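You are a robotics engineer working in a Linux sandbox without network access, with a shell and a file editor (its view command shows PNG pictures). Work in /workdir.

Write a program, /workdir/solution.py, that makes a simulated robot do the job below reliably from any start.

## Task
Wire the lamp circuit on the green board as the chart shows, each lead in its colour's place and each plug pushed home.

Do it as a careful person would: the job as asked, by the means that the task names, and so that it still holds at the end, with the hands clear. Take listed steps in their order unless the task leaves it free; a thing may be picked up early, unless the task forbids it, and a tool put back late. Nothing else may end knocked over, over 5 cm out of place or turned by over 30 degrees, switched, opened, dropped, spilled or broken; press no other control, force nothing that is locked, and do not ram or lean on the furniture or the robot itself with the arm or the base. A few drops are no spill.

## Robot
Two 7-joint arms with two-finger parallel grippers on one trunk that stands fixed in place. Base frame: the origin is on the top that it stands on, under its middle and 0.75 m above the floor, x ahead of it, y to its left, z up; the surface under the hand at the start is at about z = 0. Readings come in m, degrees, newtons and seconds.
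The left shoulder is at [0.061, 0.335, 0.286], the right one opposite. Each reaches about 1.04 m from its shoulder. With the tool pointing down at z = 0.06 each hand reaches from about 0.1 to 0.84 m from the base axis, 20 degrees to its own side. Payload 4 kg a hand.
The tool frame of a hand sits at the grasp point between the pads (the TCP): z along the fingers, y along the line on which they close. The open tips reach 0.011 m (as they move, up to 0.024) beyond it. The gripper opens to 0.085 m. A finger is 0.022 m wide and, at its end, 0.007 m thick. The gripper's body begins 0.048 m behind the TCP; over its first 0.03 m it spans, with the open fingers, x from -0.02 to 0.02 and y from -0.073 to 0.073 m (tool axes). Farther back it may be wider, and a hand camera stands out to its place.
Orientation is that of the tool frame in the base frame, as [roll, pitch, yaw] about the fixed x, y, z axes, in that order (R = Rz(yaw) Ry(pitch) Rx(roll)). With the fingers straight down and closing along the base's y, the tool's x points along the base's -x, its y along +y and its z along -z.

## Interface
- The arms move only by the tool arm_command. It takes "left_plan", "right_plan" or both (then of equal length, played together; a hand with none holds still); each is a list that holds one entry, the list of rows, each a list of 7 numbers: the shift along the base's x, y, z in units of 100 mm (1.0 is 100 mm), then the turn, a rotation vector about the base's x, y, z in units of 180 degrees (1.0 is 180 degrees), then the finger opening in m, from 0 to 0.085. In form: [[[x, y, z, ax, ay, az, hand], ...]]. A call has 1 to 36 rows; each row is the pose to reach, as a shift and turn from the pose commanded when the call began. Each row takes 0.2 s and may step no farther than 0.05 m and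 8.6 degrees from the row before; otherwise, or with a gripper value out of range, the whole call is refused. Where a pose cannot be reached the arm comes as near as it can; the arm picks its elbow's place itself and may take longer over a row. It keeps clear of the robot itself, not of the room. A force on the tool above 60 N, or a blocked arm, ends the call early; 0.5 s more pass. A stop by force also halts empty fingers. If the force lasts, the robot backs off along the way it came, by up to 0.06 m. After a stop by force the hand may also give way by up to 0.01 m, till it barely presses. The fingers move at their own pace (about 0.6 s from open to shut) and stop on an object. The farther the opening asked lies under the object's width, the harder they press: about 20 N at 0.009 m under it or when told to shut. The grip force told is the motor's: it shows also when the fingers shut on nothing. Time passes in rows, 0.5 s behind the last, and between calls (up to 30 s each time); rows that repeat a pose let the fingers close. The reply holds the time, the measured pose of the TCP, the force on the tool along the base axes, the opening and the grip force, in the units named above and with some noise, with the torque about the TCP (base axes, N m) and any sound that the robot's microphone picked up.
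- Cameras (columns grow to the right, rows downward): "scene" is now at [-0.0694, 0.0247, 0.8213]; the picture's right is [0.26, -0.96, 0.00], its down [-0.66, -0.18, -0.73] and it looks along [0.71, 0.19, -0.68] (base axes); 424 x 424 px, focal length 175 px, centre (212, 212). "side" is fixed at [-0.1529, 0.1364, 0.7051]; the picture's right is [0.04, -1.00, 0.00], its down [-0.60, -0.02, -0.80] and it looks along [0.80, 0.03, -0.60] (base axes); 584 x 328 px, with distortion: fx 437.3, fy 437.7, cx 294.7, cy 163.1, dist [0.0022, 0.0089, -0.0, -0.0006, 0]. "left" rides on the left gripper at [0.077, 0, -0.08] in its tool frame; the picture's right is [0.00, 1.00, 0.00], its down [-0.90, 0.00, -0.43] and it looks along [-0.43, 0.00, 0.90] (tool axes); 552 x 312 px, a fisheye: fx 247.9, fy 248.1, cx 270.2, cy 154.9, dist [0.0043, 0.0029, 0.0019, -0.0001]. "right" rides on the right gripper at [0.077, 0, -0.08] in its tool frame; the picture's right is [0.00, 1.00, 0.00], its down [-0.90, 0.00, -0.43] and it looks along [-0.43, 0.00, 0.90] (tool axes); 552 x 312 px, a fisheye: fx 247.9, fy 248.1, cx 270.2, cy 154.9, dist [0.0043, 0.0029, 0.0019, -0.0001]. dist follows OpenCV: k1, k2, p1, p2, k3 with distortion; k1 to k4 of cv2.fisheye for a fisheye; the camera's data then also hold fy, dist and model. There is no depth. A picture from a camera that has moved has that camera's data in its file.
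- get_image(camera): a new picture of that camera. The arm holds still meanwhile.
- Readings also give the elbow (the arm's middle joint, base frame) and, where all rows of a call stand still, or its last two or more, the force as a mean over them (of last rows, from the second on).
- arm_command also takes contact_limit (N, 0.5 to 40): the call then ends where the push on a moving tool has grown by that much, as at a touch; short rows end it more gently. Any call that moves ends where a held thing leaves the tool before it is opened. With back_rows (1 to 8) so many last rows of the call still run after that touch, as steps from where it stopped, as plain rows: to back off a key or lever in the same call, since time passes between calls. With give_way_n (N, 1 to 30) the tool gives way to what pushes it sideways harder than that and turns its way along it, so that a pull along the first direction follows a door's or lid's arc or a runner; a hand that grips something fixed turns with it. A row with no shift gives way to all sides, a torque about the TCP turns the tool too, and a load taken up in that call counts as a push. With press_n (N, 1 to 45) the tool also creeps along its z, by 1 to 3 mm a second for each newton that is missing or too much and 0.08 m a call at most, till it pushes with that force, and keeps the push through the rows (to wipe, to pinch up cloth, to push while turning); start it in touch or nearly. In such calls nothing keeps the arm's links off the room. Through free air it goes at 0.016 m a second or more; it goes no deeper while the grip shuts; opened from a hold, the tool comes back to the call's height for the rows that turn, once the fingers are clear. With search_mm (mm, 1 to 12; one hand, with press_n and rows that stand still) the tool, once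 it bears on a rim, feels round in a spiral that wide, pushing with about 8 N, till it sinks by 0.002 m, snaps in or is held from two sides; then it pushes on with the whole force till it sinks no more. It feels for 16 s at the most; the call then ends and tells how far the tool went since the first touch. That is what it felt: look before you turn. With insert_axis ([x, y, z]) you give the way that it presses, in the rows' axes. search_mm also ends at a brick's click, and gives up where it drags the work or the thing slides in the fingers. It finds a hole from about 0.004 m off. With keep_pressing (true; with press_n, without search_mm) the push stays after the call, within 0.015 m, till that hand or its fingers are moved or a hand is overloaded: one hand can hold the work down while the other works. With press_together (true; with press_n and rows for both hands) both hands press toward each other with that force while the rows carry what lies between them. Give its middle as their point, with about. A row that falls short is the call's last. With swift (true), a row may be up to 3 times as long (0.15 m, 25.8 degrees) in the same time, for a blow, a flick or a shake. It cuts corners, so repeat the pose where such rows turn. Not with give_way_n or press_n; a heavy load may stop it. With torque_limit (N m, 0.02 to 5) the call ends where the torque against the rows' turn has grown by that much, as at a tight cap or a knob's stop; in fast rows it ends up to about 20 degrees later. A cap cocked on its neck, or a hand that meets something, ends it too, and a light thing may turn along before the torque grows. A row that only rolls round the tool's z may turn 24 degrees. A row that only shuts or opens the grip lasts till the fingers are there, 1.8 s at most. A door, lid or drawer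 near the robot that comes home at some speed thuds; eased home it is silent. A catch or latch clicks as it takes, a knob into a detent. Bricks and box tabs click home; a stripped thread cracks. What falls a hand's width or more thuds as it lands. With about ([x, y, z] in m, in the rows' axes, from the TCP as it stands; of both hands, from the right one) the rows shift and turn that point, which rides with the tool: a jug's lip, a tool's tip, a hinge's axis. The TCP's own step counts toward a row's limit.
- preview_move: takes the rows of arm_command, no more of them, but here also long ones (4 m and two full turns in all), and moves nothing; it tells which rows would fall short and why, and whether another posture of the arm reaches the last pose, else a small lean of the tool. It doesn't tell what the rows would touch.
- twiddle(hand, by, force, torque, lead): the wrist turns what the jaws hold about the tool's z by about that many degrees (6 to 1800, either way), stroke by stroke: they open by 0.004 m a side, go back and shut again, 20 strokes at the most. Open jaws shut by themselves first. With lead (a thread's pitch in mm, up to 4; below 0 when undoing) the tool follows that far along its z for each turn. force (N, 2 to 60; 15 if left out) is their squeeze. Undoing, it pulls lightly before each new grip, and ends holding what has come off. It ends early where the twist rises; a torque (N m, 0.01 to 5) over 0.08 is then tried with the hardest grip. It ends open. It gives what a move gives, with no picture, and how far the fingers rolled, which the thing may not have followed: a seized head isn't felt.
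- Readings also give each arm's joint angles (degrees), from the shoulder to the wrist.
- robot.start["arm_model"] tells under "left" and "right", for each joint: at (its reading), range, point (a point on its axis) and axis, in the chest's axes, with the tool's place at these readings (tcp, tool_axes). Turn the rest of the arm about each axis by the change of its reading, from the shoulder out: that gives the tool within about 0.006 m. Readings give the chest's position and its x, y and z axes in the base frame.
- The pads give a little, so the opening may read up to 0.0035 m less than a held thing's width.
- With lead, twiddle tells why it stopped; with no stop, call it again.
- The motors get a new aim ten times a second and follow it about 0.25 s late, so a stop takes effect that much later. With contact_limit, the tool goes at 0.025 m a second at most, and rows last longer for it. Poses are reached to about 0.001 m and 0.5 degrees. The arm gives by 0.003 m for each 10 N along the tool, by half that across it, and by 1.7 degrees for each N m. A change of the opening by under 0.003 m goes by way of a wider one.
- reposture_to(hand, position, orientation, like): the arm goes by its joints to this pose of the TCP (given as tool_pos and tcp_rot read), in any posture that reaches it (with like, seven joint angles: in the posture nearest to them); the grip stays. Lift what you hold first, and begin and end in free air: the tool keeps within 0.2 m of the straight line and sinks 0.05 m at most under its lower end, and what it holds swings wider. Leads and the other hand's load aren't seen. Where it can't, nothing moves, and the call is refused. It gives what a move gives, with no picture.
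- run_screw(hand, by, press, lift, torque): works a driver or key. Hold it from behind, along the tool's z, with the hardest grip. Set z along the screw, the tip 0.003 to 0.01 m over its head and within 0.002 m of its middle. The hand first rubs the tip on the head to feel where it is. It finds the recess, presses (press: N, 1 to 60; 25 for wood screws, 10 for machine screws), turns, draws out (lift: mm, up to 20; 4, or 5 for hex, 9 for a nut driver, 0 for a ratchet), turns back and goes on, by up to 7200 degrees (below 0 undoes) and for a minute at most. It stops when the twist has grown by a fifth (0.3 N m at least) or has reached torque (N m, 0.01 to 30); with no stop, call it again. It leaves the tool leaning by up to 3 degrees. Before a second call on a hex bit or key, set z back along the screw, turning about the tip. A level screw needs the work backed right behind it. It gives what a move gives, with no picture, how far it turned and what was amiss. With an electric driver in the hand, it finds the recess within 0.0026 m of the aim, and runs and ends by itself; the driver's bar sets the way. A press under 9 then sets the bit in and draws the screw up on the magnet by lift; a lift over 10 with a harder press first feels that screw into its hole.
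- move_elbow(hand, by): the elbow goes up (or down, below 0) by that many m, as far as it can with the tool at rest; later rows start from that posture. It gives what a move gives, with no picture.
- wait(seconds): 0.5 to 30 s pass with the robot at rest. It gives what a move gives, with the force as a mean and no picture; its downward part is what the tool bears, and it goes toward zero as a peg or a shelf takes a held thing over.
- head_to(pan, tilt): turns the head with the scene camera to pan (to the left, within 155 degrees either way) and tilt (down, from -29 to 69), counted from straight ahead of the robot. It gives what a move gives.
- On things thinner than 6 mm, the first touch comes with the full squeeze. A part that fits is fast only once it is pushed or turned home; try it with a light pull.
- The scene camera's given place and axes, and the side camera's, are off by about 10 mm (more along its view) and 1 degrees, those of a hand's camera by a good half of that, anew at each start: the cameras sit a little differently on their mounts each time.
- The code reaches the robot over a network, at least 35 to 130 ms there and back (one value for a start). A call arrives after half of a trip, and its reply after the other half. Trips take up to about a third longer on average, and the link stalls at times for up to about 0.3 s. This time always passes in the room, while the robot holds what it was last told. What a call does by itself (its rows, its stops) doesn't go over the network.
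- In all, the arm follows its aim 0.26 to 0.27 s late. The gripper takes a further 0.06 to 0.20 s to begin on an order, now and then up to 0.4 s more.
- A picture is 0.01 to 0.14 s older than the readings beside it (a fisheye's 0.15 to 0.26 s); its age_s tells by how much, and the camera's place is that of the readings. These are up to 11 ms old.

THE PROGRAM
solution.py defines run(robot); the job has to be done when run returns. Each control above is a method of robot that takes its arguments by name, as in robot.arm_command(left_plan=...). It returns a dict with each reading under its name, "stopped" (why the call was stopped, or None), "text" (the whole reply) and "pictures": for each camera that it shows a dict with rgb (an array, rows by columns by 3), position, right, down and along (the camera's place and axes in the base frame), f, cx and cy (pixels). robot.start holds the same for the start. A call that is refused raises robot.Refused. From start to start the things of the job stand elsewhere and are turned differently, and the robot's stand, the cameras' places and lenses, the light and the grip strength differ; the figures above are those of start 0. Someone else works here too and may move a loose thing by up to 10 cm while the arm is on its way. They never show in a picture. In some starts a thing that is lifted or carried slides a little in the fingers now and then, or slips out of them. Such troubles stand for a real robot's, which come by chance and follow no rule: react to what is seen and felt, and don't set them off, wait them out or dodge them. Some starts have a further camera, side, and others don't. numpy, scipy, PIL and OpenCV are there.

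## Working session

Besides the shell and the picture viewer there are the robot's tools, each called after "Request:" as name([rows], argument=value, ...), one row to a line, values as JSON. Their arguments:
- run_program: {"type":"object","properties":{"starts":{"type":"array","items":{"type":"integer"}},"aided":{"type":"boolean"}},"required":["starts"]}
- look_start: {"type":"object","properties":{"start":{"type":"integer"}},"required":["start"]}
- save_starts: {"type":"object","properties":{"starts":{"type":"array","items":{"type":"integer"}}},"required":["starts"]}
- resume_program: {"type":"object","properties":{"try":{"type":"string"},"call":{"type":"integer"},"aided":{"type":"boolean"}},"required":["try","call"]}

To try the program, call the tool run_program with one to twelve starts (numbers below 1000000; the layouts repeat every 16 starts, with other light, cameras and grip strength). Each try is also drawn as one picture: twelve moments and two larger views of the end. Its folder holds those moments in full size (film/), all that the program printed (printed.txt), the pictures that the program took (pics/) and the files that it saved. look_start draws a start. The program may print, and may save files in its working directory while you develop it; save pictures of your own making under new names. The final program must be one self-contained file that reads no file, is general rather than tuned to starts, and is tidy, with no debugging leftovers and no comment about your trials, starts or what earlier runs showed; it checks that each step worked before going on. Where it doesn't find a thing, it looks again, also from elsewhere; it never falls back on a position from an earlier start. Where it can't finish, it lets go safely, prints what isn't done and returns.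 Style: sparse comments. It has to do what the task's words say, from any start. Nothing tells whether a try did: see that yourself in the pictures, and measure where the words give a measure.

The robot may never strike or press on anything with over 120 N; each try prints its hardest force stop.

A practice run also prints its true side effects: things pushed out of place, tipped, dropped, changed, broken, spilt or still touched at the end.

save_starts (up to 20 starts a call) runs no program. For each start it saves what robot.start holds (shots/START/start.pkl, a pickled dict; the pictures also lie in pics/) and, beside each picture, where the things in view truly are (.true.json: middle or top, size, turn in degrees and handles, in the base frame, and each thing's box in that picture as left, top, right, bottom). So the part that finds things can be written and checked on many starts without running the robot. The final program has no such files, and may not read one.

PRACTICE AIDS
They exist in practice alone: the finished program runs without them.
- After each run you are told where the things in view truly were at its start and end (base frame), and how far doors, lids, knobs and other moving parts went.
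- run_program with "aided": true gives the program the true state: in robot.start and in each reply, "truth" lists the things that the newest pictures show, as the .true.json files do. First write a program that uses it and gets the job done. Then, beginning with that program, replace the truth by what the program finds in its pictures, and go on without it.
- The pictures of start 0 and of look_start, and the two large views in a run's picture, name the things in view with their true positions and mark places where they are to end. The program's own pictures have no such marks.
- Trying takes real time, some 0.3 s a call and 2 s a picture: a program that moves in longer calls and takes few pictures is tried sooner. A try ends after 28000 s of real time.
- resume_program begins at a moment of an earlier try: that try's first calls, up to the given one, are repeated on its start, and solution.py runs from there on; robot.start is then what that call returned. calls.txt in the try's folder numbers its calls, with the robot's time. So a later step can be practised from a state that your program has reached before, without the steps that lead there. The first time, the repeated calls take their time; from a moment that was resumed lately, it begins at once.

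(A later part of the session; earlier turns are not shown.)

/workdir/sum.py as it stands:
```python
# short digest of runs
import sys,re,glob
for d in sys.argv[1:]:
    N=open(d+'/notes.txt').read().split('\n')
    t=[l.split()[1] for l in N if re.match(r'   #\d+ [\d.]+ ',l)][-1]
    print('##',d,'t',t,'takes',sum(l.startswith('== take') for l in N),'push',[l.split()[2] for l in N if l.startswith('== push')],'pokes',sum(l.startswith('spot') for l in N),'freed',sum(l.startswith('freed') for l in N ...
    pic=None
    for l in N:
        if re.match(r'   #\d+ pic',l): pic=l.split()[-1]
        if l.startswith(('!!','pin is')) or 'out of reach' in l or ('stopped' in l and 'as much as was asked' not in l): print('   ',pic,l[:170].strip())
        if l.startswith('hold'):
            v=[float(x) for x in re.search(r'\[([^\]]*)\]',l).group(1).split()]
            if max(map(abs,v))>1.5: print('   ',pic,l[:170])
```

Request:
run_program(starts=[44,45,46,47,48,49,50,51,53,54,56,58])

```text
start 44: the program ran to its end; ended at 368 s after 175 calls; force stops 0; side effects: none; picture: runs/022_start44/film.png
truly, at the start (base frame, m): red lead middle [0.689, 0.262, 0.003]; red plug middle [0.543, 0.108, 0.006], turned -79.0 degrees; red plug middle [0.835, 0.415, 0.006], turned -82.0 degrees; yellow lead middle [0.614, 0.303, 0.003]; yellow plug middle [0.488, 0.133, 0.006], turned -96.0 degrees; yellow plug middle [0.741, 0.473, 0.006], turned -102.0 degrees; blue lead middle [0.472, 0.263, 0.003]; blue plug middle [0.317, 0.118, 0.006], turned -132.0 degrees; blue plug middle [0.627, 0.408, 0.006], turned -70.0 degrees; wiring chart middle [0.273, 0.572, 0.133], turned 53.0 degrees; slide switch middle [0.409, 0.415, 0.044], slid to 0.0 (shut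 0.0, open 0.014); circuit board middle [0.437, 0.403, 0.033], turned 43.0 degrees
truly, at the end (base frame, m): red lead middle [0.368, 0.342, 0.08]; red plug middle [0.346, 0.302, 0.045], turned -139.0 degrees; red plug middle [0.452, 0.335, 0.045], turned 85.0 degrees; yellow lead middle [0.51, 0.455, 0.133]; yellow plug middle [0.496, 0.376, 0.045], turned -94.0 degrees; yellow plug middle [0.528, 0.42, 0.045], turned 121.0 degrees; blue lead middle [0.466, 0.386, 0.128]; blue plug middle [0.382, 0.264, 0.045], turned -93.0 degrees; blue plug middle [0.569, 0.459, 0.045], turned 106.0 degrees; slide switch middle [0.409, 0.415, 0.044], slid to 0.0 (shut 0.0, open 0.014); circuit board middle [0.437, 0.403, 0.033], turned 43.0 degrees
truly, parts that move: slide switch slides from 0 (shut) to 14 (open) mm: 0 at the start, 0 to 0 on the way, 0 at the end
All six plugs are home.

start 45: the program ran to its end; ended at 518 s after 283 calls; force stops 0; side effects: none; picture: runs/022_start45/film.png
truly, at the start (base frame, m): red lead middle [0.58, 0.175, 0.003]; red plug middle [0.443, 0.013, 0.006], turned -64.0 degrees; red plug middle [0.718, 0.336, 0.006], turned -65.0 degrees; yellow lead middle [0.653, 0.2, 0.003]; yellow plug middle [0.516, 0.038, 0.006], turned -100.0 degrees; yellow plug middle [0.789, 0.362, 0.006], turned -105.0 degrees; blue lead middle [0.616, 0.249, 0.003]; blue plug middle [0.467, 0.098, 0.006], turned -130.0 degrees; blue plug middle [0.764, 0.401, 0.006], turned -67.0 degrees; wiring chart middle [0.348, 0.602, 0.133], turned 38.0 degrees; circuit board middle [0.538, 0.403, 0.033], turned 54.0 degrees
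truly, at the end (base frame, m): red lead middle [0.522, 0.359, 0.142]; red plug middle [0.468, 0.287, 0.045], turned -94.0 degrees; red plug middle [0.566, 0.339, 0.045], turned 89.0 degrees; yellow lead middle [0.589, 0.473, 0.075]; yellow plug middle [0.601, 0.388, 0.045], turned -93.0 degrees; yellow plug middle [0.625, 0.437, 0.045], turned -155.0 degrees; blue lead middle [0.587, 0.387, 0.083]; blue plug middle [0.51, 0.256, 0.045], turned -95.0 degrees; blue plug middle [0.658, 0.483, 0.045], turned 110.0 degrees; slide switch middle [0.509, 0.41, 0.044], slid to 0.0 (shut 0.0, open 0.014); circuit board middle [0.538, 0.403, 0.033], turned 54.0 degrees
truly, parts that move: slide switch slides from 0 (shut) to 14 (open) mm: 0 at the start, 0 to 0 on the way, 0 at the end
All six plugs are home.

start 46: the program ran to its end; ended at 408 s after 193 calls; force stops 0; side effects: none; picture: runs/022_start46/film.png
truly, at the start (base frame, m): red lead middle [0.636, 0.228, 0.003]; red plug middle [0.465, 0.104, 0.006], turned -89.0 degrees; red plug middle [0.808, 0.352, 0.006], turned -93.0 degrees; yellow lead middle [0.641, 0.427, 0.003]; yellow plug middle [0.503, 0.278, 0.006], turned -65.0 degrees; yellow plug middle [0.765, 0.591, 0.006], turned -71.0 degrees; blue lead middle [0.544, 0.377, 0.003]; blue plug middle [0.376, 0.248, 0.006], turned 123.0 degrees; blue plug middle [0.713, 0.504, 0.007], turned -139.0 degrees; wiring chart middle [0.297, 0.63, 0.133], turned 34.0 degrees; slide switch middle [0.485, 0.493, 0.044], slid to 0.0 (shut 0.0, open 0.014); circuit board middle [0.513, 0.481, 0.033], turned 44.0 degrees
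truly, at the end (base frame, m): red lead middle [0.443, 0.452, 0.108]; red plug middle [0.424, 0.379, 0.045], turned -49.0 degrees; red plug middle [0.53, 0.414, 0.045], turned 85.0 degrees; yellow lead middle [0.622, 0.47, 0.056]; yellow plug middle [0.573, 0.456, 0.045], turned 85.0 degrees; yellow plug middle [0.604, 0.5, 0.045], turned 84.0 degrees; blue lead middle [0.549, 0.448, 0.09]; blue plug middle [0.461, 0.342, 0.045], turned -95.0 degrees; blue plug middle [0.645, 0.539, 0.045], turned 16.0 degrees; slide switch middle [0.485, 0.493, 0.044], slid to 0.0 (shut 0.0, open 0.014); circuit board middle [0.513, 0.481, 0.033], turned 44.0 degrees
truly, parts that move: slide switch slides from 0 (shut) to 14 (open) mm: 0 at the start, 0 to 0 on the way, 0 at the end
All six plugs are home.

start 47: the program ran to its end; ended at 394 s after 188 calls; force stops 0; side effects: none; picture: runs/022_start47/film.png
truly, at the start (base frame, m): red lead middle [0.576, 0.253, 0.004]; red plug middle [0.409, 0.123, 0.006], turned -116.0 degrees; red plug middle [0.742, 0.384, 0.006], turned 170.0 degrees; yellow lead middle [0.668, 0.34, 0.003]; yellow plug middle [0.525, 0.185, 0.006], turned -84.0 degrees; yellow plug middle [0.807, 0.499, 0.006], turned -109.0 degrees; blue lead middle [0.527, 0.341, 0.003]; blue plug middle [0.346, 0.231, 0.006], turned 87.0 degrees; blue plug middle [0.708, 0.452, 0.006], turned -80.0 degrees; wiring chart middle [0.384, 0.649, 0.133], turned 44.0 degrees; circuit board middle [0.487, 0.444, 0.033], turned 41.0 degrees
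truly, at the end (base frame, m): red lead middle [0.427, 0.423, 0.113]; red plug middle [0.394, 0.346, 0.045], turned -93.0 degrees; red plug middle [0.501, 0.376, 0.045], turned 86.0 degrees; yellow lead middle [0.571, 0.506, 0.089]; yellow plug middle [0.546, 0.416, 0.045], turned -93.0 degrees; yellow plug middle [0.579, 0.458, 0.045], turned 121.0 degrees; blue lead middle [0.524, 0.412, 0.094]; blue plug middle [0.428, 0.307, 0.045], turned -95.0 degrees; blue plug middle [0.622, 0.496, 0.045], turned 55.0 degrees; slide switch middle [0.46, 0.457, 0.044], slid to 0.0 (shut 0.0, open 0.014); circuit board middle [0.487, 0.444, 0.033], turned 41.0 degrees
truly, parts that move: slide switch slides from 0 (shut) to 14 (open) mm: -0 at the start, -0 to -0 on the way, 0 at the end
All six plugs are home.

start 48: the program ran to its end; ended at 397 s after 191 calls; force stops 0; side effects: none; picture: runs/022_start48/film.png
truly, at the start (base frame, m): red lead middle [0.683, 0.278, 0.003]; red plug middle [0.545, 0.118, 0.006], turned -76.0 degrees; red plug middle [0.822, 0.439, 0.006], turned -79.0 degrees; yellow lead middle [0.533, 0.177, 0.003]; yellow plug middle [0.396, 0.015, 0.006], turned -100.0 degrees; yellow plug middle [0.67, 0.339, 0.006], turned -106.0 degrees; blue lead middle [0.541, 0.29, 0.003]; blue plug middle [0.402, 0.13, 0.006], turned -126.0 degrees; blue plug middle [0.68, 0.45, 0.006], turned -64.0 degrees; wiring chart middle [0.237, 0.558, 0.133], turned 43.0 degrees; slide switch middle [0.412, 0.403, 0.044], slid to 0.0 (shut 0.0, open 0.014); circuit board middle [0.44, 0.39, 0.033], turned 42.0 degrees
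truly, at the end (base frame, m): red lead middle [0.371, 0.332, 0.08]; red plug middle [0.349, 0.29, 0.045], turned -139.0 degrees; red plug middle [0.455, 0.323, 0.045], turned 85.0 degrees; yellow lead middle [0.497, 0.445, 0.118]; yellow plug middle [0.499, 0.363, 0.045], turned -95.0 degrees; yellow plug middle [0.532, 0.406, 0.045], turned 166.0 degrees; blue lead middle [0.484, 0.363, 0.089]; blue plug middle [0.384, 0.252, 0.045], turned -94.0 degrees; blue plug middle [0.574, 0.444, 0.045], turned 106.0 degrees; slide switch middle [0.413, 0.403, 0.044], slid to 0.0 (shut 0.0, open 0.014); circuit board middle [0.44, 0.39, 0.033], turned 42.0 degrees
truly, parts that move: slide switch slides from 0 (shut) to 14 (open) mm: 0 at the start, 0 to 0 on the way, 0 at the end
All six plugs are home.

start 49: the program ran to its end; ended at 556 s after 317 calls; force stops 0; side effects: none; picture: runs/022_start49/film.png
truly, at the start (base frame, m): red lead middle [0.638, 0.263, 0.003]; red plug middle [0.484, 0.118, 0.006], turned -82.0 degrees; red plug middle [0.793, 0.408, 0.006], turned -86.0 degrees; yellow lead middle [0.68, 0.37, 0.003]; yellow plug middle [0.529, 0.222, 0.006], turned -105.0 degrees; yellow plug middle [0.832, 0.518, 0.006], turned -111.0 degrees; blue lead middle [0.573, 0.376, 0.003]; blue plug middle [0.423, 0.226, 0.006], turned -130.0 degrees; blue plug middle [0.723, 0.526, 0.006], turned -68.0 degrees; wiring chart middle [0.267, 0.562, 0.133], turned 44.0 degrees; slide switch middle [0.45, 0.454, 0.044], slid to 0.0 (shut 0.0, open 0.014); circuit board middle [0.478, 0.443, 0.033], turned 46.0 degrees
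truly, at the end (base frame, m): red lead middle [0.416, 0.42, 0.1]; red plug middle [0.393, 0.338, 0.045], turned -91.0 degrees; red plug middle [0.497, 0.377, 0.045], turned 87.0 degrees; yellow lead middle [0.51, 0.499, 0.079]; yellow plug middle [0.539, 0.42, 0.045], turned -91.0 degrees; yellow plug middle [0.568, 0.465, 0.045], turned 84.0 degrees; blue lead middle [0.489, 0.433, 0.111]; blue plug middle [0.431, 0.302, 0.045], turned -4.0 degrees; blue plug middle [0.608, 0.506, 0.045], turned 105.0 degrees; slide switch middle [0.45, 0.454, 0.044], slid to 0.0 (shut 0.0, open 0.014); circuit board middle [0.478, 0.443, 0.033], turned 46.0 degrees
truly, parts that move: slide switch slides from 0 (shut) to 14 (open) mm: 0 at the start, 0 to 0 on the way, 0 at the end
All six plugs are home.

start 50: the program ran to its end; ended at 392 s after 188 calls; force stops 0; side effects: none; picture: runs/022_start50/film.png
truly, at the start (base frame, m): red lead middle [0.601, 0.23, 0.003]; red plug middle [0.417, 0.124, 0.006], turned -158.0 degrees; red plug middle [0.785, 0.336, 0.006], turned 179.0 degrees; yellow lead middle [0.629, 0.259, 0.004]; yellow plug middle [0.483, 0.111, 0.006], turned 156.0 degrees; yellow plug middle [0.772, 0.412, 0.006], turned -58.0 degrees; blue lead middle [0.595, 0.325, 0.003]; blue plug middle [0.432, 0.191, 0.006], turned -136.0 degrees; blue plug middle [0.759, 0.46, 0.006], turned -74.0 degrees; circuit board middle [0.542, 0.471, 0.033], turned 41.0 degrees; wiring chart middle [0.295, 0.61, 0.133], turned 42.0 degrees
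truly, at the end (base frame, m): red lead middle [0.471, 0.443, 0.116]; red plug middle [0.448, 0.373, 0.045], turned -49.0 degrees; red plug middle [0.555, 0.402, 0.045], turned 85.0 degrees; yellow lead middle [0.647, 0.502, 0.132]; yellow plug middle [0.6, 0.442, 0.045], turned -94.0 degrees; yellow plug middle [0.634, 0.484, 0.045], turned -64.0 degrees; blue lead middle [0.593, 0.441, 0.086]; blue plug middle [0.482, 0.334, 0.045], turned -95.0 degrees; blue plug middle [0.677, 0.521, 0.045], turned 100.0 degrees; slide switch middle [0.515, 0.484, 0.044], slid to 0.0 (shut 0.0, open 0.014); circuit board middle [0.542, 0.471, 0.033], turned 41.0 degrees
truly, parts that move: slide switch slides from 0 (shut) to 14 (open) mm: 0 at the start, 0 to 0 on the way, 0 at the end
All six plugs are home.

start 51: the program ran to its end; ended at 902 s after 386 calls; force stops 1, the hardest at 221 N; side effects: none; picture: runs/022_start51/film.png
truly, at the start (base frame, m): red lead middle [0.486, 0.184, 0.003]; red plug middle [0.304, 0.075, 0.006], turned -86.0 degrees; red plug middle [0.667, 0.293, 0.006], turned -125.0 degrees; yellow lead middle [0.605, 0.285, 0.003]; yellow plug middle [0.448, 0.143, 0.007], turned -135.0 degrees; yellow plug middle [0.761, 0.428, 0.006], turned 160.0 degrees; blue lead middle [0.538, 0.318, 0.003]; blue plug middle [0.401, 0.156, 0.006], turned -133.0 degrees; blue plug middle [0.674, 0.48, 0.006], turned -60.0 degrees; wiring chart middle [0.305, 0.608, 0.133], turned 40.0 degrees; slide switch middle [0.411, 0.401, 0.044], slid to 0.0 (shut 0.0, open 0.014); circuit board middle [0.44, 0.393, 0.033], turned 50.0 degrees
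truly, at the end (base frame, m): red lead middle [0.484, 0.176, 0.003]; red plug middle [0.303, 0.07, 0.006], turned -81.0 degrees; red plug middle [0.662, 0.288, 0.006], turned 116.0 degrees; yellow lead middle [0.613, 0.278, 0.006]; yellow plug middle [0.425, 0.183, 0.014], turned 114.0 degrees; yellow plug middle [0.775, 0.411, 0.006], turned -42.0 degrees; blue lead middle [0.538, 0.318, 0.003]; blue plug middle [0.401, 0.156, 0.006], turned 37.0 degrees; blue plug middle [0.674, 0.48, 0.006], turned -59.0 degrees; slide switch middle [0.411, 0.401, 0.044], slid to 0.0 (shut 0.0, open 0.014); circuit board middle [0.44, 0.393, 0.033], turned 50.0 degrees
truly, parts that move: slide switch slides from 0 (shut) to 14 (open) mm: 0 at the start, 0 to 0 on the way, 0 at the end
Trying again: the fingers shut to 4 mm, not on the plug alone.
Trying again: the fingers shut to 5 mm, not on the plug alone.
Trying again: the fingers shut to 5 mm, not on the plug alone.
Trying again: the fingers shut to 6 mm, not on the plug alone.
Trying again: the fingers shut to 6 mm, not on the plug alone.
Trying again: the fingers shut to 6 mm, not on the plug alone.
Trying again: the fingers shut to 6 mm, not on the plug alone.
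Trying again: the fingers shut to 6 mm, not on the plug alone.
Trying again: the fingers shut to 6 mm, not on the plug alone.
Trying again: the fingers shut to 6 mm, not on the plug alone.
Trying again: the fingers shut to 6 mm, not on the plug alone.
Trying again: the fingers shut to 6 mm, not on the plug alone.
Trying again: the fingers shut to 6 mm, not on the plug alone.
Trying again: the fingers shut to 6 mm, not on the plug alone.
Trying again: the fingers shut to 6 mm, not on the plug alone.
Trying again: the fingers shut to 6 mm, not on the plug alone.
Trying again: the fingers shut to 6 mm, not on the plug alone.
Trying again: the fingers shut to 6 mm, not on the plug alone.
Trying again: the fingers shut to 6 mm, not on the plug alone.
Trying again: the fingers shut to 6 mm, not on the plug alone.
Trying again: the fingers shut to 6 mm, not on the plug alone.
Trying again: the fingers shut to 6 mm, not on the plug alone.
Trying again: the fingers shut to 6 mm, not on the plug alone.
Trying again: the fingers shut to 6 mm, not on the plug alone.
Not done: no plug is home in +, -, A, B, C, D.

start 53: the program ran to its end; ended at 364 s after 175 calls; force stops 0; side effects: none; picture: runs/022_start53/film.png
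truly, at the start (base frame, m): red lead middle [0.634, 0.231, 0.003]; red plug middle [0.475, 0.092, 0.006], turned -80.0 degrees; red plug middle [0.791, 0.372, 0.006], turned -79.0 degrees; yellow lead middle [0.563, 0.174, 0.004]; yellow plug middle [0.394, 0.047, 0.006], turned 158.0 degrees; yellow plug middle [0.741, 0.288, 0.006], turned -151.0 degrees; blue lead middle [0.533, 0.278, 0.003]; blue plug middle [0.376, 0.135, 0.006], turned -133.0 degrees; blue plug middle [0.69, 0.42, 0.006], turned -71.0 degrees; slide switch middle [0.406, 0.39, 0.044], slid to 0.0 (shut 0.0, open 0.014); wiring chart middle [0.314, 0.586, 0.133], turned 50.0 degrees; circuit board middle [0.435, 0.381, 0.033], turned 48.0 degrees
truly, at the end (base frame, m): red lead middle [0.379, 0.357, 0.099]; red plug middle [0.354, 0.272, 0.045], turned -94.0 degrees; red plug middle [0.456, 0.315, 0.045], turned 85.0 degrees; yellow lead middle [0.512, 0.451, 0.104]; yellow plug middle [0.496, 0.359, 0.045], turned -95.0 degrees; yellow plug middle [0.524, 0.405, 0.045], turned 125.0 degrees; blue lead middle [0.482, 0.36, 0.085]; blue plug middle [0.393, 0.237, 0.045], turned -95.0 degrees; blue plug middle [0.562, 0.448, 0.045], turned 111.0 degrees; slide switch middle [0.406, 0.39, 0.044], slid to 0.0 (shut 0.0, open 0.014); circuit board middle [0.435, 0.381, 0.033], turned 48.0 degrees
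truly, parts that move: slide switch slides from 0 (shut) to 14 (open) mm: 0 at the start, 0 to 0 on the way, 0 at the end
All six plugs are home.

start 54: the program ran to its end; ended at 367 s after 177 calls; force stops 0; side effects: none; picture: runs/022_start54/film.png
truly, at the start (base frame, m): red lead middle [0.663, 0.292, 0.003]; red plug middle [0.501, 0.155, 0.006], turned -85.0 degrees; red plug middle [0.826, 0.428, 0.006], turned -89.0 degrees; yellow lead middle [0.542, 0.215, 0.003]; yellow plug middle [0.389, 0.069, 0.006], turned -106.0 degrees; yellow plug middle [0.695, 0.362, 0.006], turned -112.0 degrees; blue lead middle [0.581, 0.294, 0.003]; blue plug middle [0.42, 0.156, 0.006], turned -134.0 degrees; blue plug middle [0.741, 0.433, 0.006], turned -72.0 degrees; slide switch middle [0.424, 0.39, 0.044], slid to 0.0 (shut 0.0, open 0.014); wiring chart middle [0.29, 0.612, 0.133], turned 56.0 degrees; circuit board middle [0.451, 0.377, 0.033], turned 41.0 degrees
truly, at the end (base frame, m): red lead middle [0.413, 0.361, 0.079]; red plug middle [0.357, 0.279, 0.045], turned 174.0 degrees; red plug middle [0.464, 0.309, 0.045], turned 85.0 degrees; yellow lead middle [0.506, 0.43, 0.12]; yellow plug middle [0.509, 0.348, 0.045], turned -94.0 degrees; yellow plug middle [0.543, 0.391, 0.045], turned 166.0 degrees; blue lead middle [0.467, 0.362, 0.12]; blue plug middle [0.392, 0.24, 0.045], turned -49.0 degrees; blue plug middle [0.586, 0.428, 0.045], turned 99.0 degrees; slide switch middle [0.424, 0.39, 0.044], slid to 0.0 (shut 0.0, open 0.014); circuit board middle [0.451, 0.377, 0.033], turned 41.0 degrees
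truly, parts that move: slide switch slides from 0 (shut) to 14 (open) mm: 0 at the start, 0 to 0 on the way, 0 at the end
All six plugs are home.

start 56: the program ran to its end; ended at 580 s after 313 calls; force stops 0; side effects: none; picture: runs/022_start56/film.png
truly, at the start (base frame, m): red lead middle [0.728, 0.287, 0.003]; red plug middle [0.581, 0.134, 0.006], turned -79.0 degrees; red plug middle [0.875, 0.44, 0.006], turned -83.0 degrees; yellow lead middle [0.58, 0.321, 0.004]; yellow plug middle [0.388, 0.231, 0.006], turned -117.0 degrees; yellow plug middle [0.765, 0.421, 0.006], turned 130.0 degrees; blue lead middle [0.648, 0.413, 0.003]; blue plug middle [0.537, 0.236, 0.006], turned -70.0 degrees; blue plug middle [0.758, 0.591, 0.006], turned -62.0 degrees; wiring chart middle [0.293, 0.557, 0.133], turned 43.0 degrees; circuit board middle [0.534, 0.465, 0.033], turned 51.0 degrees
truly, at the end (base frame, m): red lead middle [0.48, 0.438, 0.089]; red plug middle [0.461, 0.351, 0.045], turned -92.0 degrees; red plug middle [0.561, 0.4, 0.045], turned 87.0 degrees; yellow lead middle [0.558, 0.501, 0.113]; yellow plug middle [0.598, 0.447, 0.045], turned -49.0 degrees; yellow plug middle [0.623, 0.495, 0.045], turned 119.0 degrees; blue lead middle [0.554, 0.453, 0.119]; blue plug middle [0.502, 0.319, 0.045], turned -6.0 degrees; blue plug middle [0.658, 0.54, 0.045], turned 64.0 degrees; slide switch middle [0.506, 0.472, 0.044], slid to 0.0 (shut 0.0, open 0.014); circuit board middle [0.535, 0.464, 0.033], turned 52.0 degrees
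truly, parts that move: slide switch slides from 0 (shut) to 14 (open) mm: 0 at the start, 0 to 0 on the way, 0 at the end
Trying again: the pin did not find socket B.
All six plugs are home.

start 58: the program ran to its end; ended at 368 s after 178 calls; force stops 0; side effects: none; picture: runs/022_start58/film.png
truly, at the start (base frame, m): red lead middle [0.668, 0.234, 0.003]; red plug middle [0.524, 0.078, 0.006], turned -78.0 degrees; red plug middle [0.812, 0.389, 0.006], turned -82.0 degrees; yellow lead middle [0.642, 0.305, 0.003]; yellow plug middle [0.502, 0.146, 0.006], turned -101.0 degrees; yellow plug middle [0.782, 0.464, 0.006], turned -107.0 degrees; blue lead middle [0.599, 0.34, 0.003]; blue plug middle [0.461, 0.179, 0.006], turned -126.0 degrees; blue plug middle [0.736, 0.502, 0.006], turned -63.0 degrees; wiring chart middle [0.257, 0.574, 0.133], turned 57.0 degrees; slide switch middle [0.483, 0.43, 0.044], slid to 0.0 (shut 0.0, open 0.014); circuit board middle [0.511, 0.42, 0.033], turned 48.0 degrees
truly, at the end (base frame, m): red lead middle [0.452, 0.396, 0.101]; red plug middle [0.429, 0.313, 0.045], turned -93.0 degrees; red plug middle [0.532, 0.354, 0.045], turned 85.0 degrees; yellow lead middle [0.566, 0.485, 0.11]; yellow plug middle [0.572, 0.398, 0.045], turned -94.0 degrees; yellow plug middle [0.601, 0.444, 0.045], turned 162.0 degrees; blue lead middle [0.557, 0.395, 0.087]; blue plug middle [0.467, 0.278, 0.045], turned -95.0 degrees; blue plug middle [0.639, 0.486, 0.045], turned 110.0 degrees; slide switch middle [0.483, 0.43, 0.044], slid to 0.0 (shut 0.0, open 0.014); circuit board middle [0.511, 0.42, 0.033], turned 48.0 degrees
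truly, parts that move: slide switch slides from 0 (shut) to 14 (open) mm: 0 at the start, 0 to 0 on the way, 0 at the end
All six plugs are home.
```

```bash
cd /workdir && python3 sum.py runs/022_start4[459] runs/022_start56 | cut -c1-200; head -75 runs/022_start51/notes.txt | cut -c1-250; grep -n 'stopped' runs/022_start51/notes.txt | grep -v 'as much as' | cut -c1-300
```

```text
## runs/022_start44 t 368.3 takes 6 push [] pokes 6 freed 0
    54 !! All six plugs are home.
## runs/022_start45 t 517.6 takes 6 push ['+', 'A', '+'] pokes 18 freed 0
    40 pin is in True
    46 hold 0.82 0.85 [-0.    3.56  9.06] [0.7391 0.3487 0.0356] 0.0008 
    49 pin is in True
    75 !! All six plugs are home.
## runs/022_start49 t 555.7 takes 6 push ['C', 'A'] pokes 30 freed 0
    20 pin is in True
    54 pin is in True
    76 hold 0.95 0.89 [-0.01  1.22  1.92] [0.4328 0.2268 0.0359] -0.3849 
    81 !! All six plugs are home.
## runs/022_start56 t 580.0 takes 7 push [] pokes 27 freed 3
    10 hold 0.91 0.87 [-0.02 -0.51  3.99] [0.5662 0.1408 0.0229] -0.0073 
    34 !! Trying again: the pin did not find socket B.
    86 !! All six plugs are home.
   #1 5.8 arm_ r  [0.3596, -0.3313, 0.2998] [180   0   0] F [0.29, -0.16, 0.12] w 0.0853 0.0 q [ -68   33 -104  106   32   83  138]  
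   #2 23.4 arm_ l  [0.4606, 0.5931, 0.3702] [165   0   0] F [-0.21, -0.4, 0.49] w 0.0852 0.2 q [ -20   23   22   66   -9   92 -124]  
   #3 26.4 arm_ l  [0.5172, 0.3275, 0.291] [142   5   0] F [0.06, -0.31, -0.13] w 0.0852 0.1 q [  10   24   13   79   -2   81 -140]  
   #4 pic left 0
   #5 32.4 arm_ l  [0.5817, 0.3933, 0.2207] [49  8  0] F [0.31, 0.33, -0.15] w 0.0852 0.2 q [ -8  30  -7  84  11  62 -52]  
   #6 pic left 1
   #7 38.2 arm_ l  [0.5325, 0.3055, 0.1822] [-41   5   0] F [0.04, -0.01, 0.12] w 0.0852 0.0 q [-22  31 -35  96  18  55  23]  
   #8 pic left 2
   #9 42.9 arm_ l  [0.5789, 0.3198, 0.1522] [-101   -8    0] F [-0.12, -0.07, -0.05] w 0.0852 0.1 q [-18  43 -42  85  39  67  68]  
   #10 pic left 3
survey [0.4396 0.3918 0.032 ] 50.468 [ 0.0015 -0.0039  0.0077  0.0073  0.0138 -0.0045] [(array([-0.38,  0.28,  0.  ]), np.float64(0.93)), (array([-0.  , -0.12,  0.  ]), np.float64(0.91)), (array([ 0.05, -0.22,  0.  ]), np.float64(0.86)), (array([0.16
   #11 46.5 arm_ l  [0.5788, 0.3195, 0.18] [-101   -8    0] F [-0.07, -0.22, 0.03] w 0.0852 0.2 q [-18  41 -43  83  38  70  69]  
   #12 49.9 arm_ l  [0.487, 0.3537, 0.281] [-40 -24   0] F [0.12, 0.12, 0.02] w 0.0852 0.0 q [ -9  35 -28  72  25  99  22]  
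   #13 pic left 4
chart [0.3093 0.6021 0.1455] {'+': 'red', '-': 'blue', 'A': 'red', 'B': 'yellow', 'C': 'yellow', 'D': 'blue'} 
   #14 54.0 arm_ l  [0.5712, 0.2844, 0.3115] [-40   3   0] F [-0.32, -0.01, 0.12] w 0.0852 0.1 q [-14  30 -33  70  15  81  24]  
   #15 pic left 5
board [0.4392 0.3919 0.032 ] 50.5125 1.0 
  seen red 0.97 [ 0.07  -0.239 -0.026] -21 
  seen red 0.83 [-0.339 -0.096 -0.026] 159 
  seen yellow 0.94 [-0.191 -0.166 -0.026] 174 
  seen yellow 0.91 [ 0.236 -0.225 -0.026] -6 
  seen blue 0.94 [ 0.219 -0.125 -0.026] -1 
  seen blue 0.93 [-0.21  -0.121 -0.026] 179 
== take yellow [-0.191 -0.166 -0.026] to B 
   #16 61.4 arm_ l  [0.5692, 0.1051, 0.0993] [-135   28    0] F [-0.34, 0.14, -0.06] w 0.0393 0.1 q [-10  68 -57  61  25  79 102]  
   #17 pic left 6
  seen yellow 1.0 [-0.188 -0.164 -0.026] 169 
   #18 64.1 arm_ l  [0.4593, 0.2204, 0.0794] [-140   28    0] F [-0.17, 0.21, 0.27] w 0.0393 0.1 q [-29  61 -59  91  27  68 108]  
   #19 pic left 7
measured 1.0 1.0 [0.4477 0.1425 0.0075] 0.8742 
grasp (-0.3, array([0.462 , 0.1552, 0.0279]), (-138.22791076364038, 50.0), 0.023) True 
   #20 66.7 arm_ l  [0.4634, 0.1545, 0.0781] [-138   50    0] F [0.07, -0.06, -0.03] w 0.0227 0.1 q [-25  76 -61  75  16  80 112]  
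   #21 68.5 arm_ l  [0.4621, 0.1552, 0.0455] [-138   50    0] F [0.03, 0.12, -0.07] w 0.0227 0.1 q [-25  78 -59  75  18  78 113]  
   #22 pic left 8
again [-0.1732  0.43    0.0089] 1.0 
   #23 70.6 arm_ l  [0.4632, 0.1559, 0.0269] [-138   50    0] F [-0.51, 0.11, -0.01] w 0.0227 0.1 q [-25  81 -59  74  20  77 114]  
   #24 71.5 arm_ l  [0.6461, 0.1905, 0.1051] [-132   38   18] F [1.38, 10.71, 9.72] w 0.0045 0.0 q [-26  74 -62  57  18  74 114] stopped in row 1 (left hand): the force on the tool passed its limit at 221 N (the reading {'stops so far': '1, the harde
!! Trying again: the fingers shut to 4 mm, not on the plug alone.
   #25 72.9 arm_ l {'contact_limit': 8} [0.6262, 0.1795, 0.0868] [-132   39   16] F [-0.22, -0.08, -0.15] w 0.0047 0.0 q [-26  75 -61  60  18  73 113]  {'stops so far': '1, the hardest at 221 N'}
   #26 79.1 arm_ l  [0.6262, 0.1795, 0.0868] [-132   39   16] F [-0.01, 0.02, -0.04] w 0.0054 0.0 q [-26  75 -61  60  18  73 113]  {'stops so far': '1, the hardest at 221 N'}
   #27 80.9 arm_ l  [0.6339, 0.2056, 0.1178] [-132   39   16] F [-0.1, 0.13, -0.05] w 0.0054 0.0 q [-27  74 -62  56  17  78 114]  {'stops so far': '1, the hardest at 221 N'}
   #28 83.3 arm_ l  [0.6341, 0.2059, 0.1804] [-132   15    0] F [-0.21, 0.27, -0.25] w 0.0045 0.1 q [-12  60 -52  51  29  89 106]  {'stops so far': '1, the hardest at 221 N'}
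   #29 87.7 arm_ l  [0.5709, 0.2846, 0.3118] [-40   3   0] F [0.11, -0.03, 0.0] w 0.0052 0.1 q [-15  30 -34  70  15  81  23]  {'stops so far': '1, the hardest at 221 N'}
   #30 pic left 9
board [0.4396 0.3913 0.032 ] 50.5569 0.9383 
  seen red 0.99 [ 0.062 -0.239 -0.026] -26 
  seen red 0.8 [-0.343 -0.096 -0.026] 154 
  seen yellow 0.93 [-0.177 -0.119 -0.026] 154 
  seen yellow 0.92 [ 0.231 -0.246 -0.026] -1 
  seen blue 0.93 [ 0.219 -0.125 -0.026] -1 
  seen blue 0.86 [-0.211 -0.121 -0.026] 174 
== take yellow [ 0.231 -0.246 -0.026] to C 
   #31 94.7 arm_ l  [0.8216, 0.2963, 0.0991] [50 28  0] F [0.22, 0.34, -0.02] w 0.0052 0.1 q [ 13  65   5  42  23  62 -71]  {'stops so far': '1, the hardest at 221 N'}
   #32 pic left 10
  seen yellow 1.0 [ 0.229 -0.247 -0.026] -1 
   #33 97.5 arm_ l  [0.6994, 0.398, 0.0783] [50 28  0] F [-0.32, 0.1, 0.27] w 0.0052 0.1 q [  9  49   8  84  31  35 -78]  {'stops so far': '1, the hardest at 221 N'}
   #34 pic left 11
measured 1.0 1.0 [0.7746 0.4101 0.0063] -0.3512 
grasp (0.0, array([0.7619, 0.3958, 0.0249]), (48.371744095755446, 50.0), 0.03) False 
   #35 100.1 arm_ l  [0.7623, 0.3957, 0.0749] [48 50  0] F [0.11, 0.3, -0.45] w 0.0052 0.1 q [  30   61   34   84   42   22 -104]  {'stops so far': '1, the hardest at 221 N'}
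   #36 101.9 arm_ l  [0.7637, 0.3964, 0.0417] [49 50  0] F [0.49, -0.18, 0.1] w 0.0052 0.1 q [  31   66   36   83   42   20 -106]  {'stops so far': '1, the hardest at 221 N'}
   #37 pic left 12
again [-0.1441 -0.1776  0.0046] 0.7609 
   #38 104.0 arm_ l  [0.7621, 0.3973, 0.0247] [49 50  0] F [0.22, 0.16, -0.14] w 0.0052 0.1 q [  32   68   38   83   41   19 -108]  {'stops so far': '1, the hardest at 221 N'}
   #39 110.2 arm_ l  [0.7622, 0.3972, 0.0248] [49 50  0] F [0.02, 0.0, -0.07] w 0.0052 0.1 q [  32   68   38   83   41   19 -108]  {'stops so far': '1, the hardest at 221 N'}
!! Trying again: the fingers shut to 5 mm, not on the plug alone.
   #40 111.6 arm_ l {'contact_limit': 8} [0.762, 0.3974, 0.0268] [49 50  0] F [0.32, 0.27, -0.05] w 0.0052 0.0 q [  32   68   37   83   41   19 -108]  {'stops so far': '1, the hardest at 221 N'}
   #41 117.8 arm_ l  [0.762, 0.3974, 0.0267] [49 50  0] F [-0.03, -0.03, 0.02] w 0.0056 0.0 q [  32   68   37   83   41   19 -108]  {'stops so far': '1, the hardest at 221 N'}
   #42 119.7 arm_ l  [0.7409, 0.3736, 0.0523] [49 50  0] F [0.28, 0.31, 0.0] w 0.0056 0.0 q [  35   63   37   87   43   21 -110]  {'stops so far': '1, the hardest at 221 N'}
   #43 122.3 arm_ l  [0.7403, 0.373, 0.1797] [48 15  0] F [0.08, 0.05, 0.38] w 0.0056 0.0 q [  0  50  -4  54  16  67 -56]  {'stops so far': '1, the hardest at 221 N'}
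   #44 126.5 arm_ l  [0.5714, 0.2842, 0.3114] [-40   3   0] F [0.1, 0.18, 0.17] w 0.0056 0.0 q [-16  30 -35  71  16  81  23]  {'stops so far': '1, the hardest at 221 N'}
   #45 pic left 13
board [0.4395 0.3916 0.032 ] 50.3987 0.9167 
  seen red 0.98 [ 0.063 -0.238 -0.026] -25 
38:   #24 71.5 arm_ l  [0.6461, 0.1905, 0.1051] [-132   38   18] F [1.38, 10.71, 9.72] w 0.0045 0.0 q [-26  74 -62  57  18  74 114] stopped in row 1 (left hand): the force on the tool passed its limit at 221 N (the reading {'stops so far': '1, the hardest at 221 N'}
```

```bash
cd /workdir && grep -h '^survey' runs/01[0136]_*/notes.txt runs/02*/notes.txt -H | sed 's/\[(array.*//' | cut -c1-150
```

```text
runs/010_start1/notes.txt:survey [0.478  0.4439 0.032 ] 46.2291 [-0.0022  0.     -0.0032 -0.0043  0.0002  0.0057] 0.9116 
runs/010_start2/notes.txt:survey [0.5431 0.4705 0.032 ] 40.8202 [-0.0017  0.0064 -0.0024 -0.0002 -0.0066 -0.013 ] 0.9021 
runs/010_start3/notes.txt:survey [0.4401 0.3924 0.032 ] 50.2517 [-0.0012 -0.0006 -0.0015 -0.0089 -0.0074 -0.016 ] 0.9223 
runs/010_start4/notes.txt:survey [0.4882 0.3963 0.032 ] 47.6306 [ 0.0091  0.0002  0.001  -0.0096 -0.0089 -0.0018] 0.9333 
runs/010_start5/notes.txt:survey [0.4341 0.3807 0.032 ] 48.2441 [ 0.0023  0.0005 -0.0041 -0.0003  0.0129 -0.0034] 0.9276 
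runs/010_start8/notes.txt:survey [0.5352 0.4645 0.032 ] 51.5357 [-0.0008  0.0031 -0.0029  0.0097  0.0041  0.0025] 0.9154 
runs/011_start10/notes.txt:survey [0.5117 0.4204 0.032 ] 47.403 [-0.0033 -0.0032  0.0085  0.001  -0.0107  0.0042] 0.9151 
runs/011_start11/notes.txt:survey [0.5128 0.4192 0.032 ] 45.6847 [ 0.0032  0.0053 -0.0061  0.0034  0.0032 -0.0044] 0.9126 
runs/011_start12/notes.txt:survey [0.4367 0.4028 0.032 ] 43.1565 [ 0.0072  0.0006  0.0087 -0.0029 -0.0022  0.0056] 0.9248 
runs/011_start13/notes.txt:survey [0.5381 0.4034 0.032 ] 53.9459 [ 0.0029  0.0055  0.0031  0.0048 -0.0064  0.0059] 0.9062 
runs/011_start14/notes.txt:survey [0.5137 0.4816 0.032 ] 43.9199 [-0.0049 -0.0012  0.0099 -0.0007  0.0038 -0.0017] 0.9192 
runs/011_start15/notes.txt:survey [0.4878 0.4436 0.032 ] 41.2078 [ 0.0075 -0.0086 -0.0042 -0.0018 -0.0045  0.0014] 0.8838 
runs/011_start6/notes.txt:survey [0.4512 0.3773 0.032 ] 41.3288 [-0.0022  0.0024  0.0119  0.0023 -0.0067 -0.0069] 0.8914 
runs/011_start7/notes.txt:survey [0.5375 0.4471 0.032 ] 43.0993 [-0.0031 -0.0036  0.0009 -0.0054 -0.0139  0.0017] 0.9213 
runs/011_start9/notes.txt:survey [0.5452 0.4778 0.032 ] 51.2772 [-0.0028 -0.0013  0.0108 -0.0077  0.0158 -0.0125] 0.9187 
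runs/013_start20/notes.txt:survey [0.4943 0.3778 0.032 ] 45.8513 [ 0.002  -0.0117 -0.0038 -0.0177 -0.0151  0.0263] 0.3727 
runs/013_start20/notes.txt:survey [0.4941 0.3779 0.032 ] 45.8661 [ 0.0022 -0.0115 -0.0039 -0.0177 -0.016   0.0267] 0.3843 
runs/013_start22/notes.txt:survey [0.4516 0.3761 0.032 ] 41.3126 [ 0.0032 -0.0038 -0.0028  0.0086 -0.0009  0.0041] 0.9209 
runs/013_start26/notes.txt:survey [0.5123 0.4195 0.032 ] 47.4733 [-0.0037 -0.003  -0.003   0.0008  0.0038 -0.0024] 0.9169 
runs/013_start27/notes.txt:survey [0.5128 0.42   0.032 ] 45.6402 [0.0083 0.0016 0.0114 0.0028 0.0026 0.0048] 0.9267 
runs/013_start28/notes.txt:survey [0.4362 0.4025 0.032 ] 43.1214 [ 0.0023 -0.0027  0.0071 -0.0048  0.0085  0.005 ] 0.9264 
runs/013_start29/notes.txt:survey [0.5384 0.4022 0.032 ] 54.136 [-0.0054  0.0056  0.0018  0.0047  0.014   0.0075] 0.8948 
runs/013_start30/notes.txt:survey [0.5124 0.4811 0.032 ] 44.0178 [ 0.0021 -0.0004 -0.0058 -0.0067 -0.0131  0.0039] 0.9165 
runs/013_start31/notes.txt:survey [0.4871 0.4447 0.032 ] 41.0182 [ 0.0008 -0.0009 -0.0035 -0.0043  0.0042  0.0004] 0.9153 
runs/016_start32/notes.txt:survey [0.4395 0.3907 0.032 ] 42.4936 [-0.0002 -0.0015  0.0022 -0.0161  0.0008  0.0064] 0.9103 
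runs/016_start33/notes.txt:survey [0.4781 0.4428 0.032 ] 46.089 [-0.0076 -0.005   0.0132  0.0024  0.0043 -0.0073] 0.9156 
runs/016_start34/notes.txt:survey [0.5419 0.4702 0.032 ] 40.9046 [ 0.0004 -0.0006  0.0031  0.0105 -0.0018 -0.0073] 0.9106 
runs/016_start35/notes.txt:survey [0.44   0.3929 0.032 ] 50.2999 [ 0.0006 -0.001  -0.0101 -0.0049  0.0001 -0.0024] 0.9132 
runs/016_start36/notes.txt:survey [0.4942 0.395  0.032 ] 48.3414 [ 0.0126  0.0065 -0.0028  0.0021  0.0127 -0.0151] 0.9448 
runs/016_start37/notes.txt:survey [0.4348 0.3804 0.032 ] 48.2511 [-0.0016  0.0008 -0.0015  0.0068  0.0123  0.0014] 0.9139 
runs/016_start39/notes.txt:survey [0.5376 0.4482 0.032 ] 43.0199 [-0.      0.0064  0.0098  0.0033 -0.0028  0.0128] 0.8948 
runs/016_start40/notes.txt:survey [0.534  0.4646 0.032 ] 51.5054 [ 0.001  -0.0053 -0.0008  0.0039 -0.0013  0.0062] 0.9205 
runs/016_start41/notes.txt:survey [0.5445 0.4774 0.032 ] 51.1158 [-0.0029  0.0052 -0.0034 -0.0001 -0.004   0.0091] 0.8986 
runs/016_start43/notes.txt:survey [0.5131 0.4194 0.032 ] 45.6248 [ 0.0044  0.0001  0.0067 -0.0034  0.0013 -0.0096] 0.9142 
runs/020_start101/notes.txt:survey [0.4348 0.3807 0.032 ] 48.1333 [ 0.0069  0.0027 -0.0056 -0.0064  0.0062 -0.0023] 
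runs/020_start2/notes.txt:survey [0.5429 0.4703 0.032 ] 40.9024 [-0.0017  0.0065 -0.0024  0.0003 -0.0064 -0.0149] 
runs/020_start36/notes.txt:survey [0.4878 0.3966 0.032 ] 47.6613 [ 0.0081  0.0024 -0.004   0.0066  0.0095 -0.0025] 
runs/020_start8/notes.txt:survey [0.5351 0.4647 0.032 ] 51.3693 [-0.0005  0.0033 -0.0028  0.0106  0.0026  0.0046] 
runs/021_start0/notes.txt:survey [0.4402 0.3906 0.032 ] 42.4363 [ 0.0025 -0.0008  0.0015 -0.0075 -0.0082  0.0089] 
runs/021_start13/notes.txt:survey [0.5381 0.4032 0.032 ] 54.0806 [ 0.0026  0.0056  0.003   0.0055 -0.005   0.0036] 
runs/021_start9/notes.txt:survey [0.5454 0.4784 0.032 ] 50.9989 [-0.0025 -0.0011  0.0109 -0.0069  0.0141 -0.0081] 
runs/022_start44/notes.txt:survey [0.4366 0.4029 0.032 ] 43.2255 [ 0.0005 -0.005   0.0079 -0.0019  0.0062  0.0094] 
runs/022_start45/notes.txt:survey [0.5387 0.4023 0.032 ] 53.8571 [-0.006  -0.003   0.0027 -0.0013  0.0054  0.0014] 
runs/022_start46/notes.txt:survey [0.5139 0.4805 0.032 ] 44.0894 [-0.0021  0.0008 -0.004  -0.0061  0.0104 -0.0119] 
runs/022_start47/notes.txt:survey [0.4867 0.4444 0.032 ] 41.0911 [ 0.0038  0.0016  0.0074 -0.0053  0.0012  0.0047] 
runs/022_start48/notes.txt:survey [0.4399 0.3897 0.032 ] 42.324 [ 0.0018 -0.002  -0.0033  0.0023  0.009   0.003 ] 
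runs/022_start49/notes.txt:survey [0.4782 0.4428 0.032 ] 46.2162 [-0.0021 -0.002  -0.0002 -0.0022 -0.0061 -0.0063] 
runs/022_start50/notes.txt:survey [0.5422 0.4708 0.032 ] 40.9203 [-0.002   0.0021  0.0014 -0.0046  0.0033 -0.0011] 
runs/022_start51/notes.txt:survey [0.4396 0.3918 0.032 ] 50.468 [ 0.0015 -0.0039  0.0077  0.0073  0.0138 -0.0045] 
runs/022_start53/notes.txt:survey [0.4345 0.3812 0.032 ] 48.2166 [ 0.     -0.001  -0.0045 -0.0032 -0.0053 -0.0041] 
runs/022_start54/notes.txt:survey [0.4507 0.3778 0.032 ] 41.2773 [-0.0004 -0.0046  0.0165  0.0063  0.0072  0.0019] 
runs/022_start56/notes.txt:survey [0.5348 0.4642 0.032 ] 51.7243 [ 0.0072  0.0003  0.0003 -0.0078  0.0128 -0.0134] 
runs/022_start58/notes.txt:survey [0.5126 0.4209 0.032 ] 47.5859 [-0.0017 -0.0046 -0.0138  0.015   0.0071  0.0108] 
```

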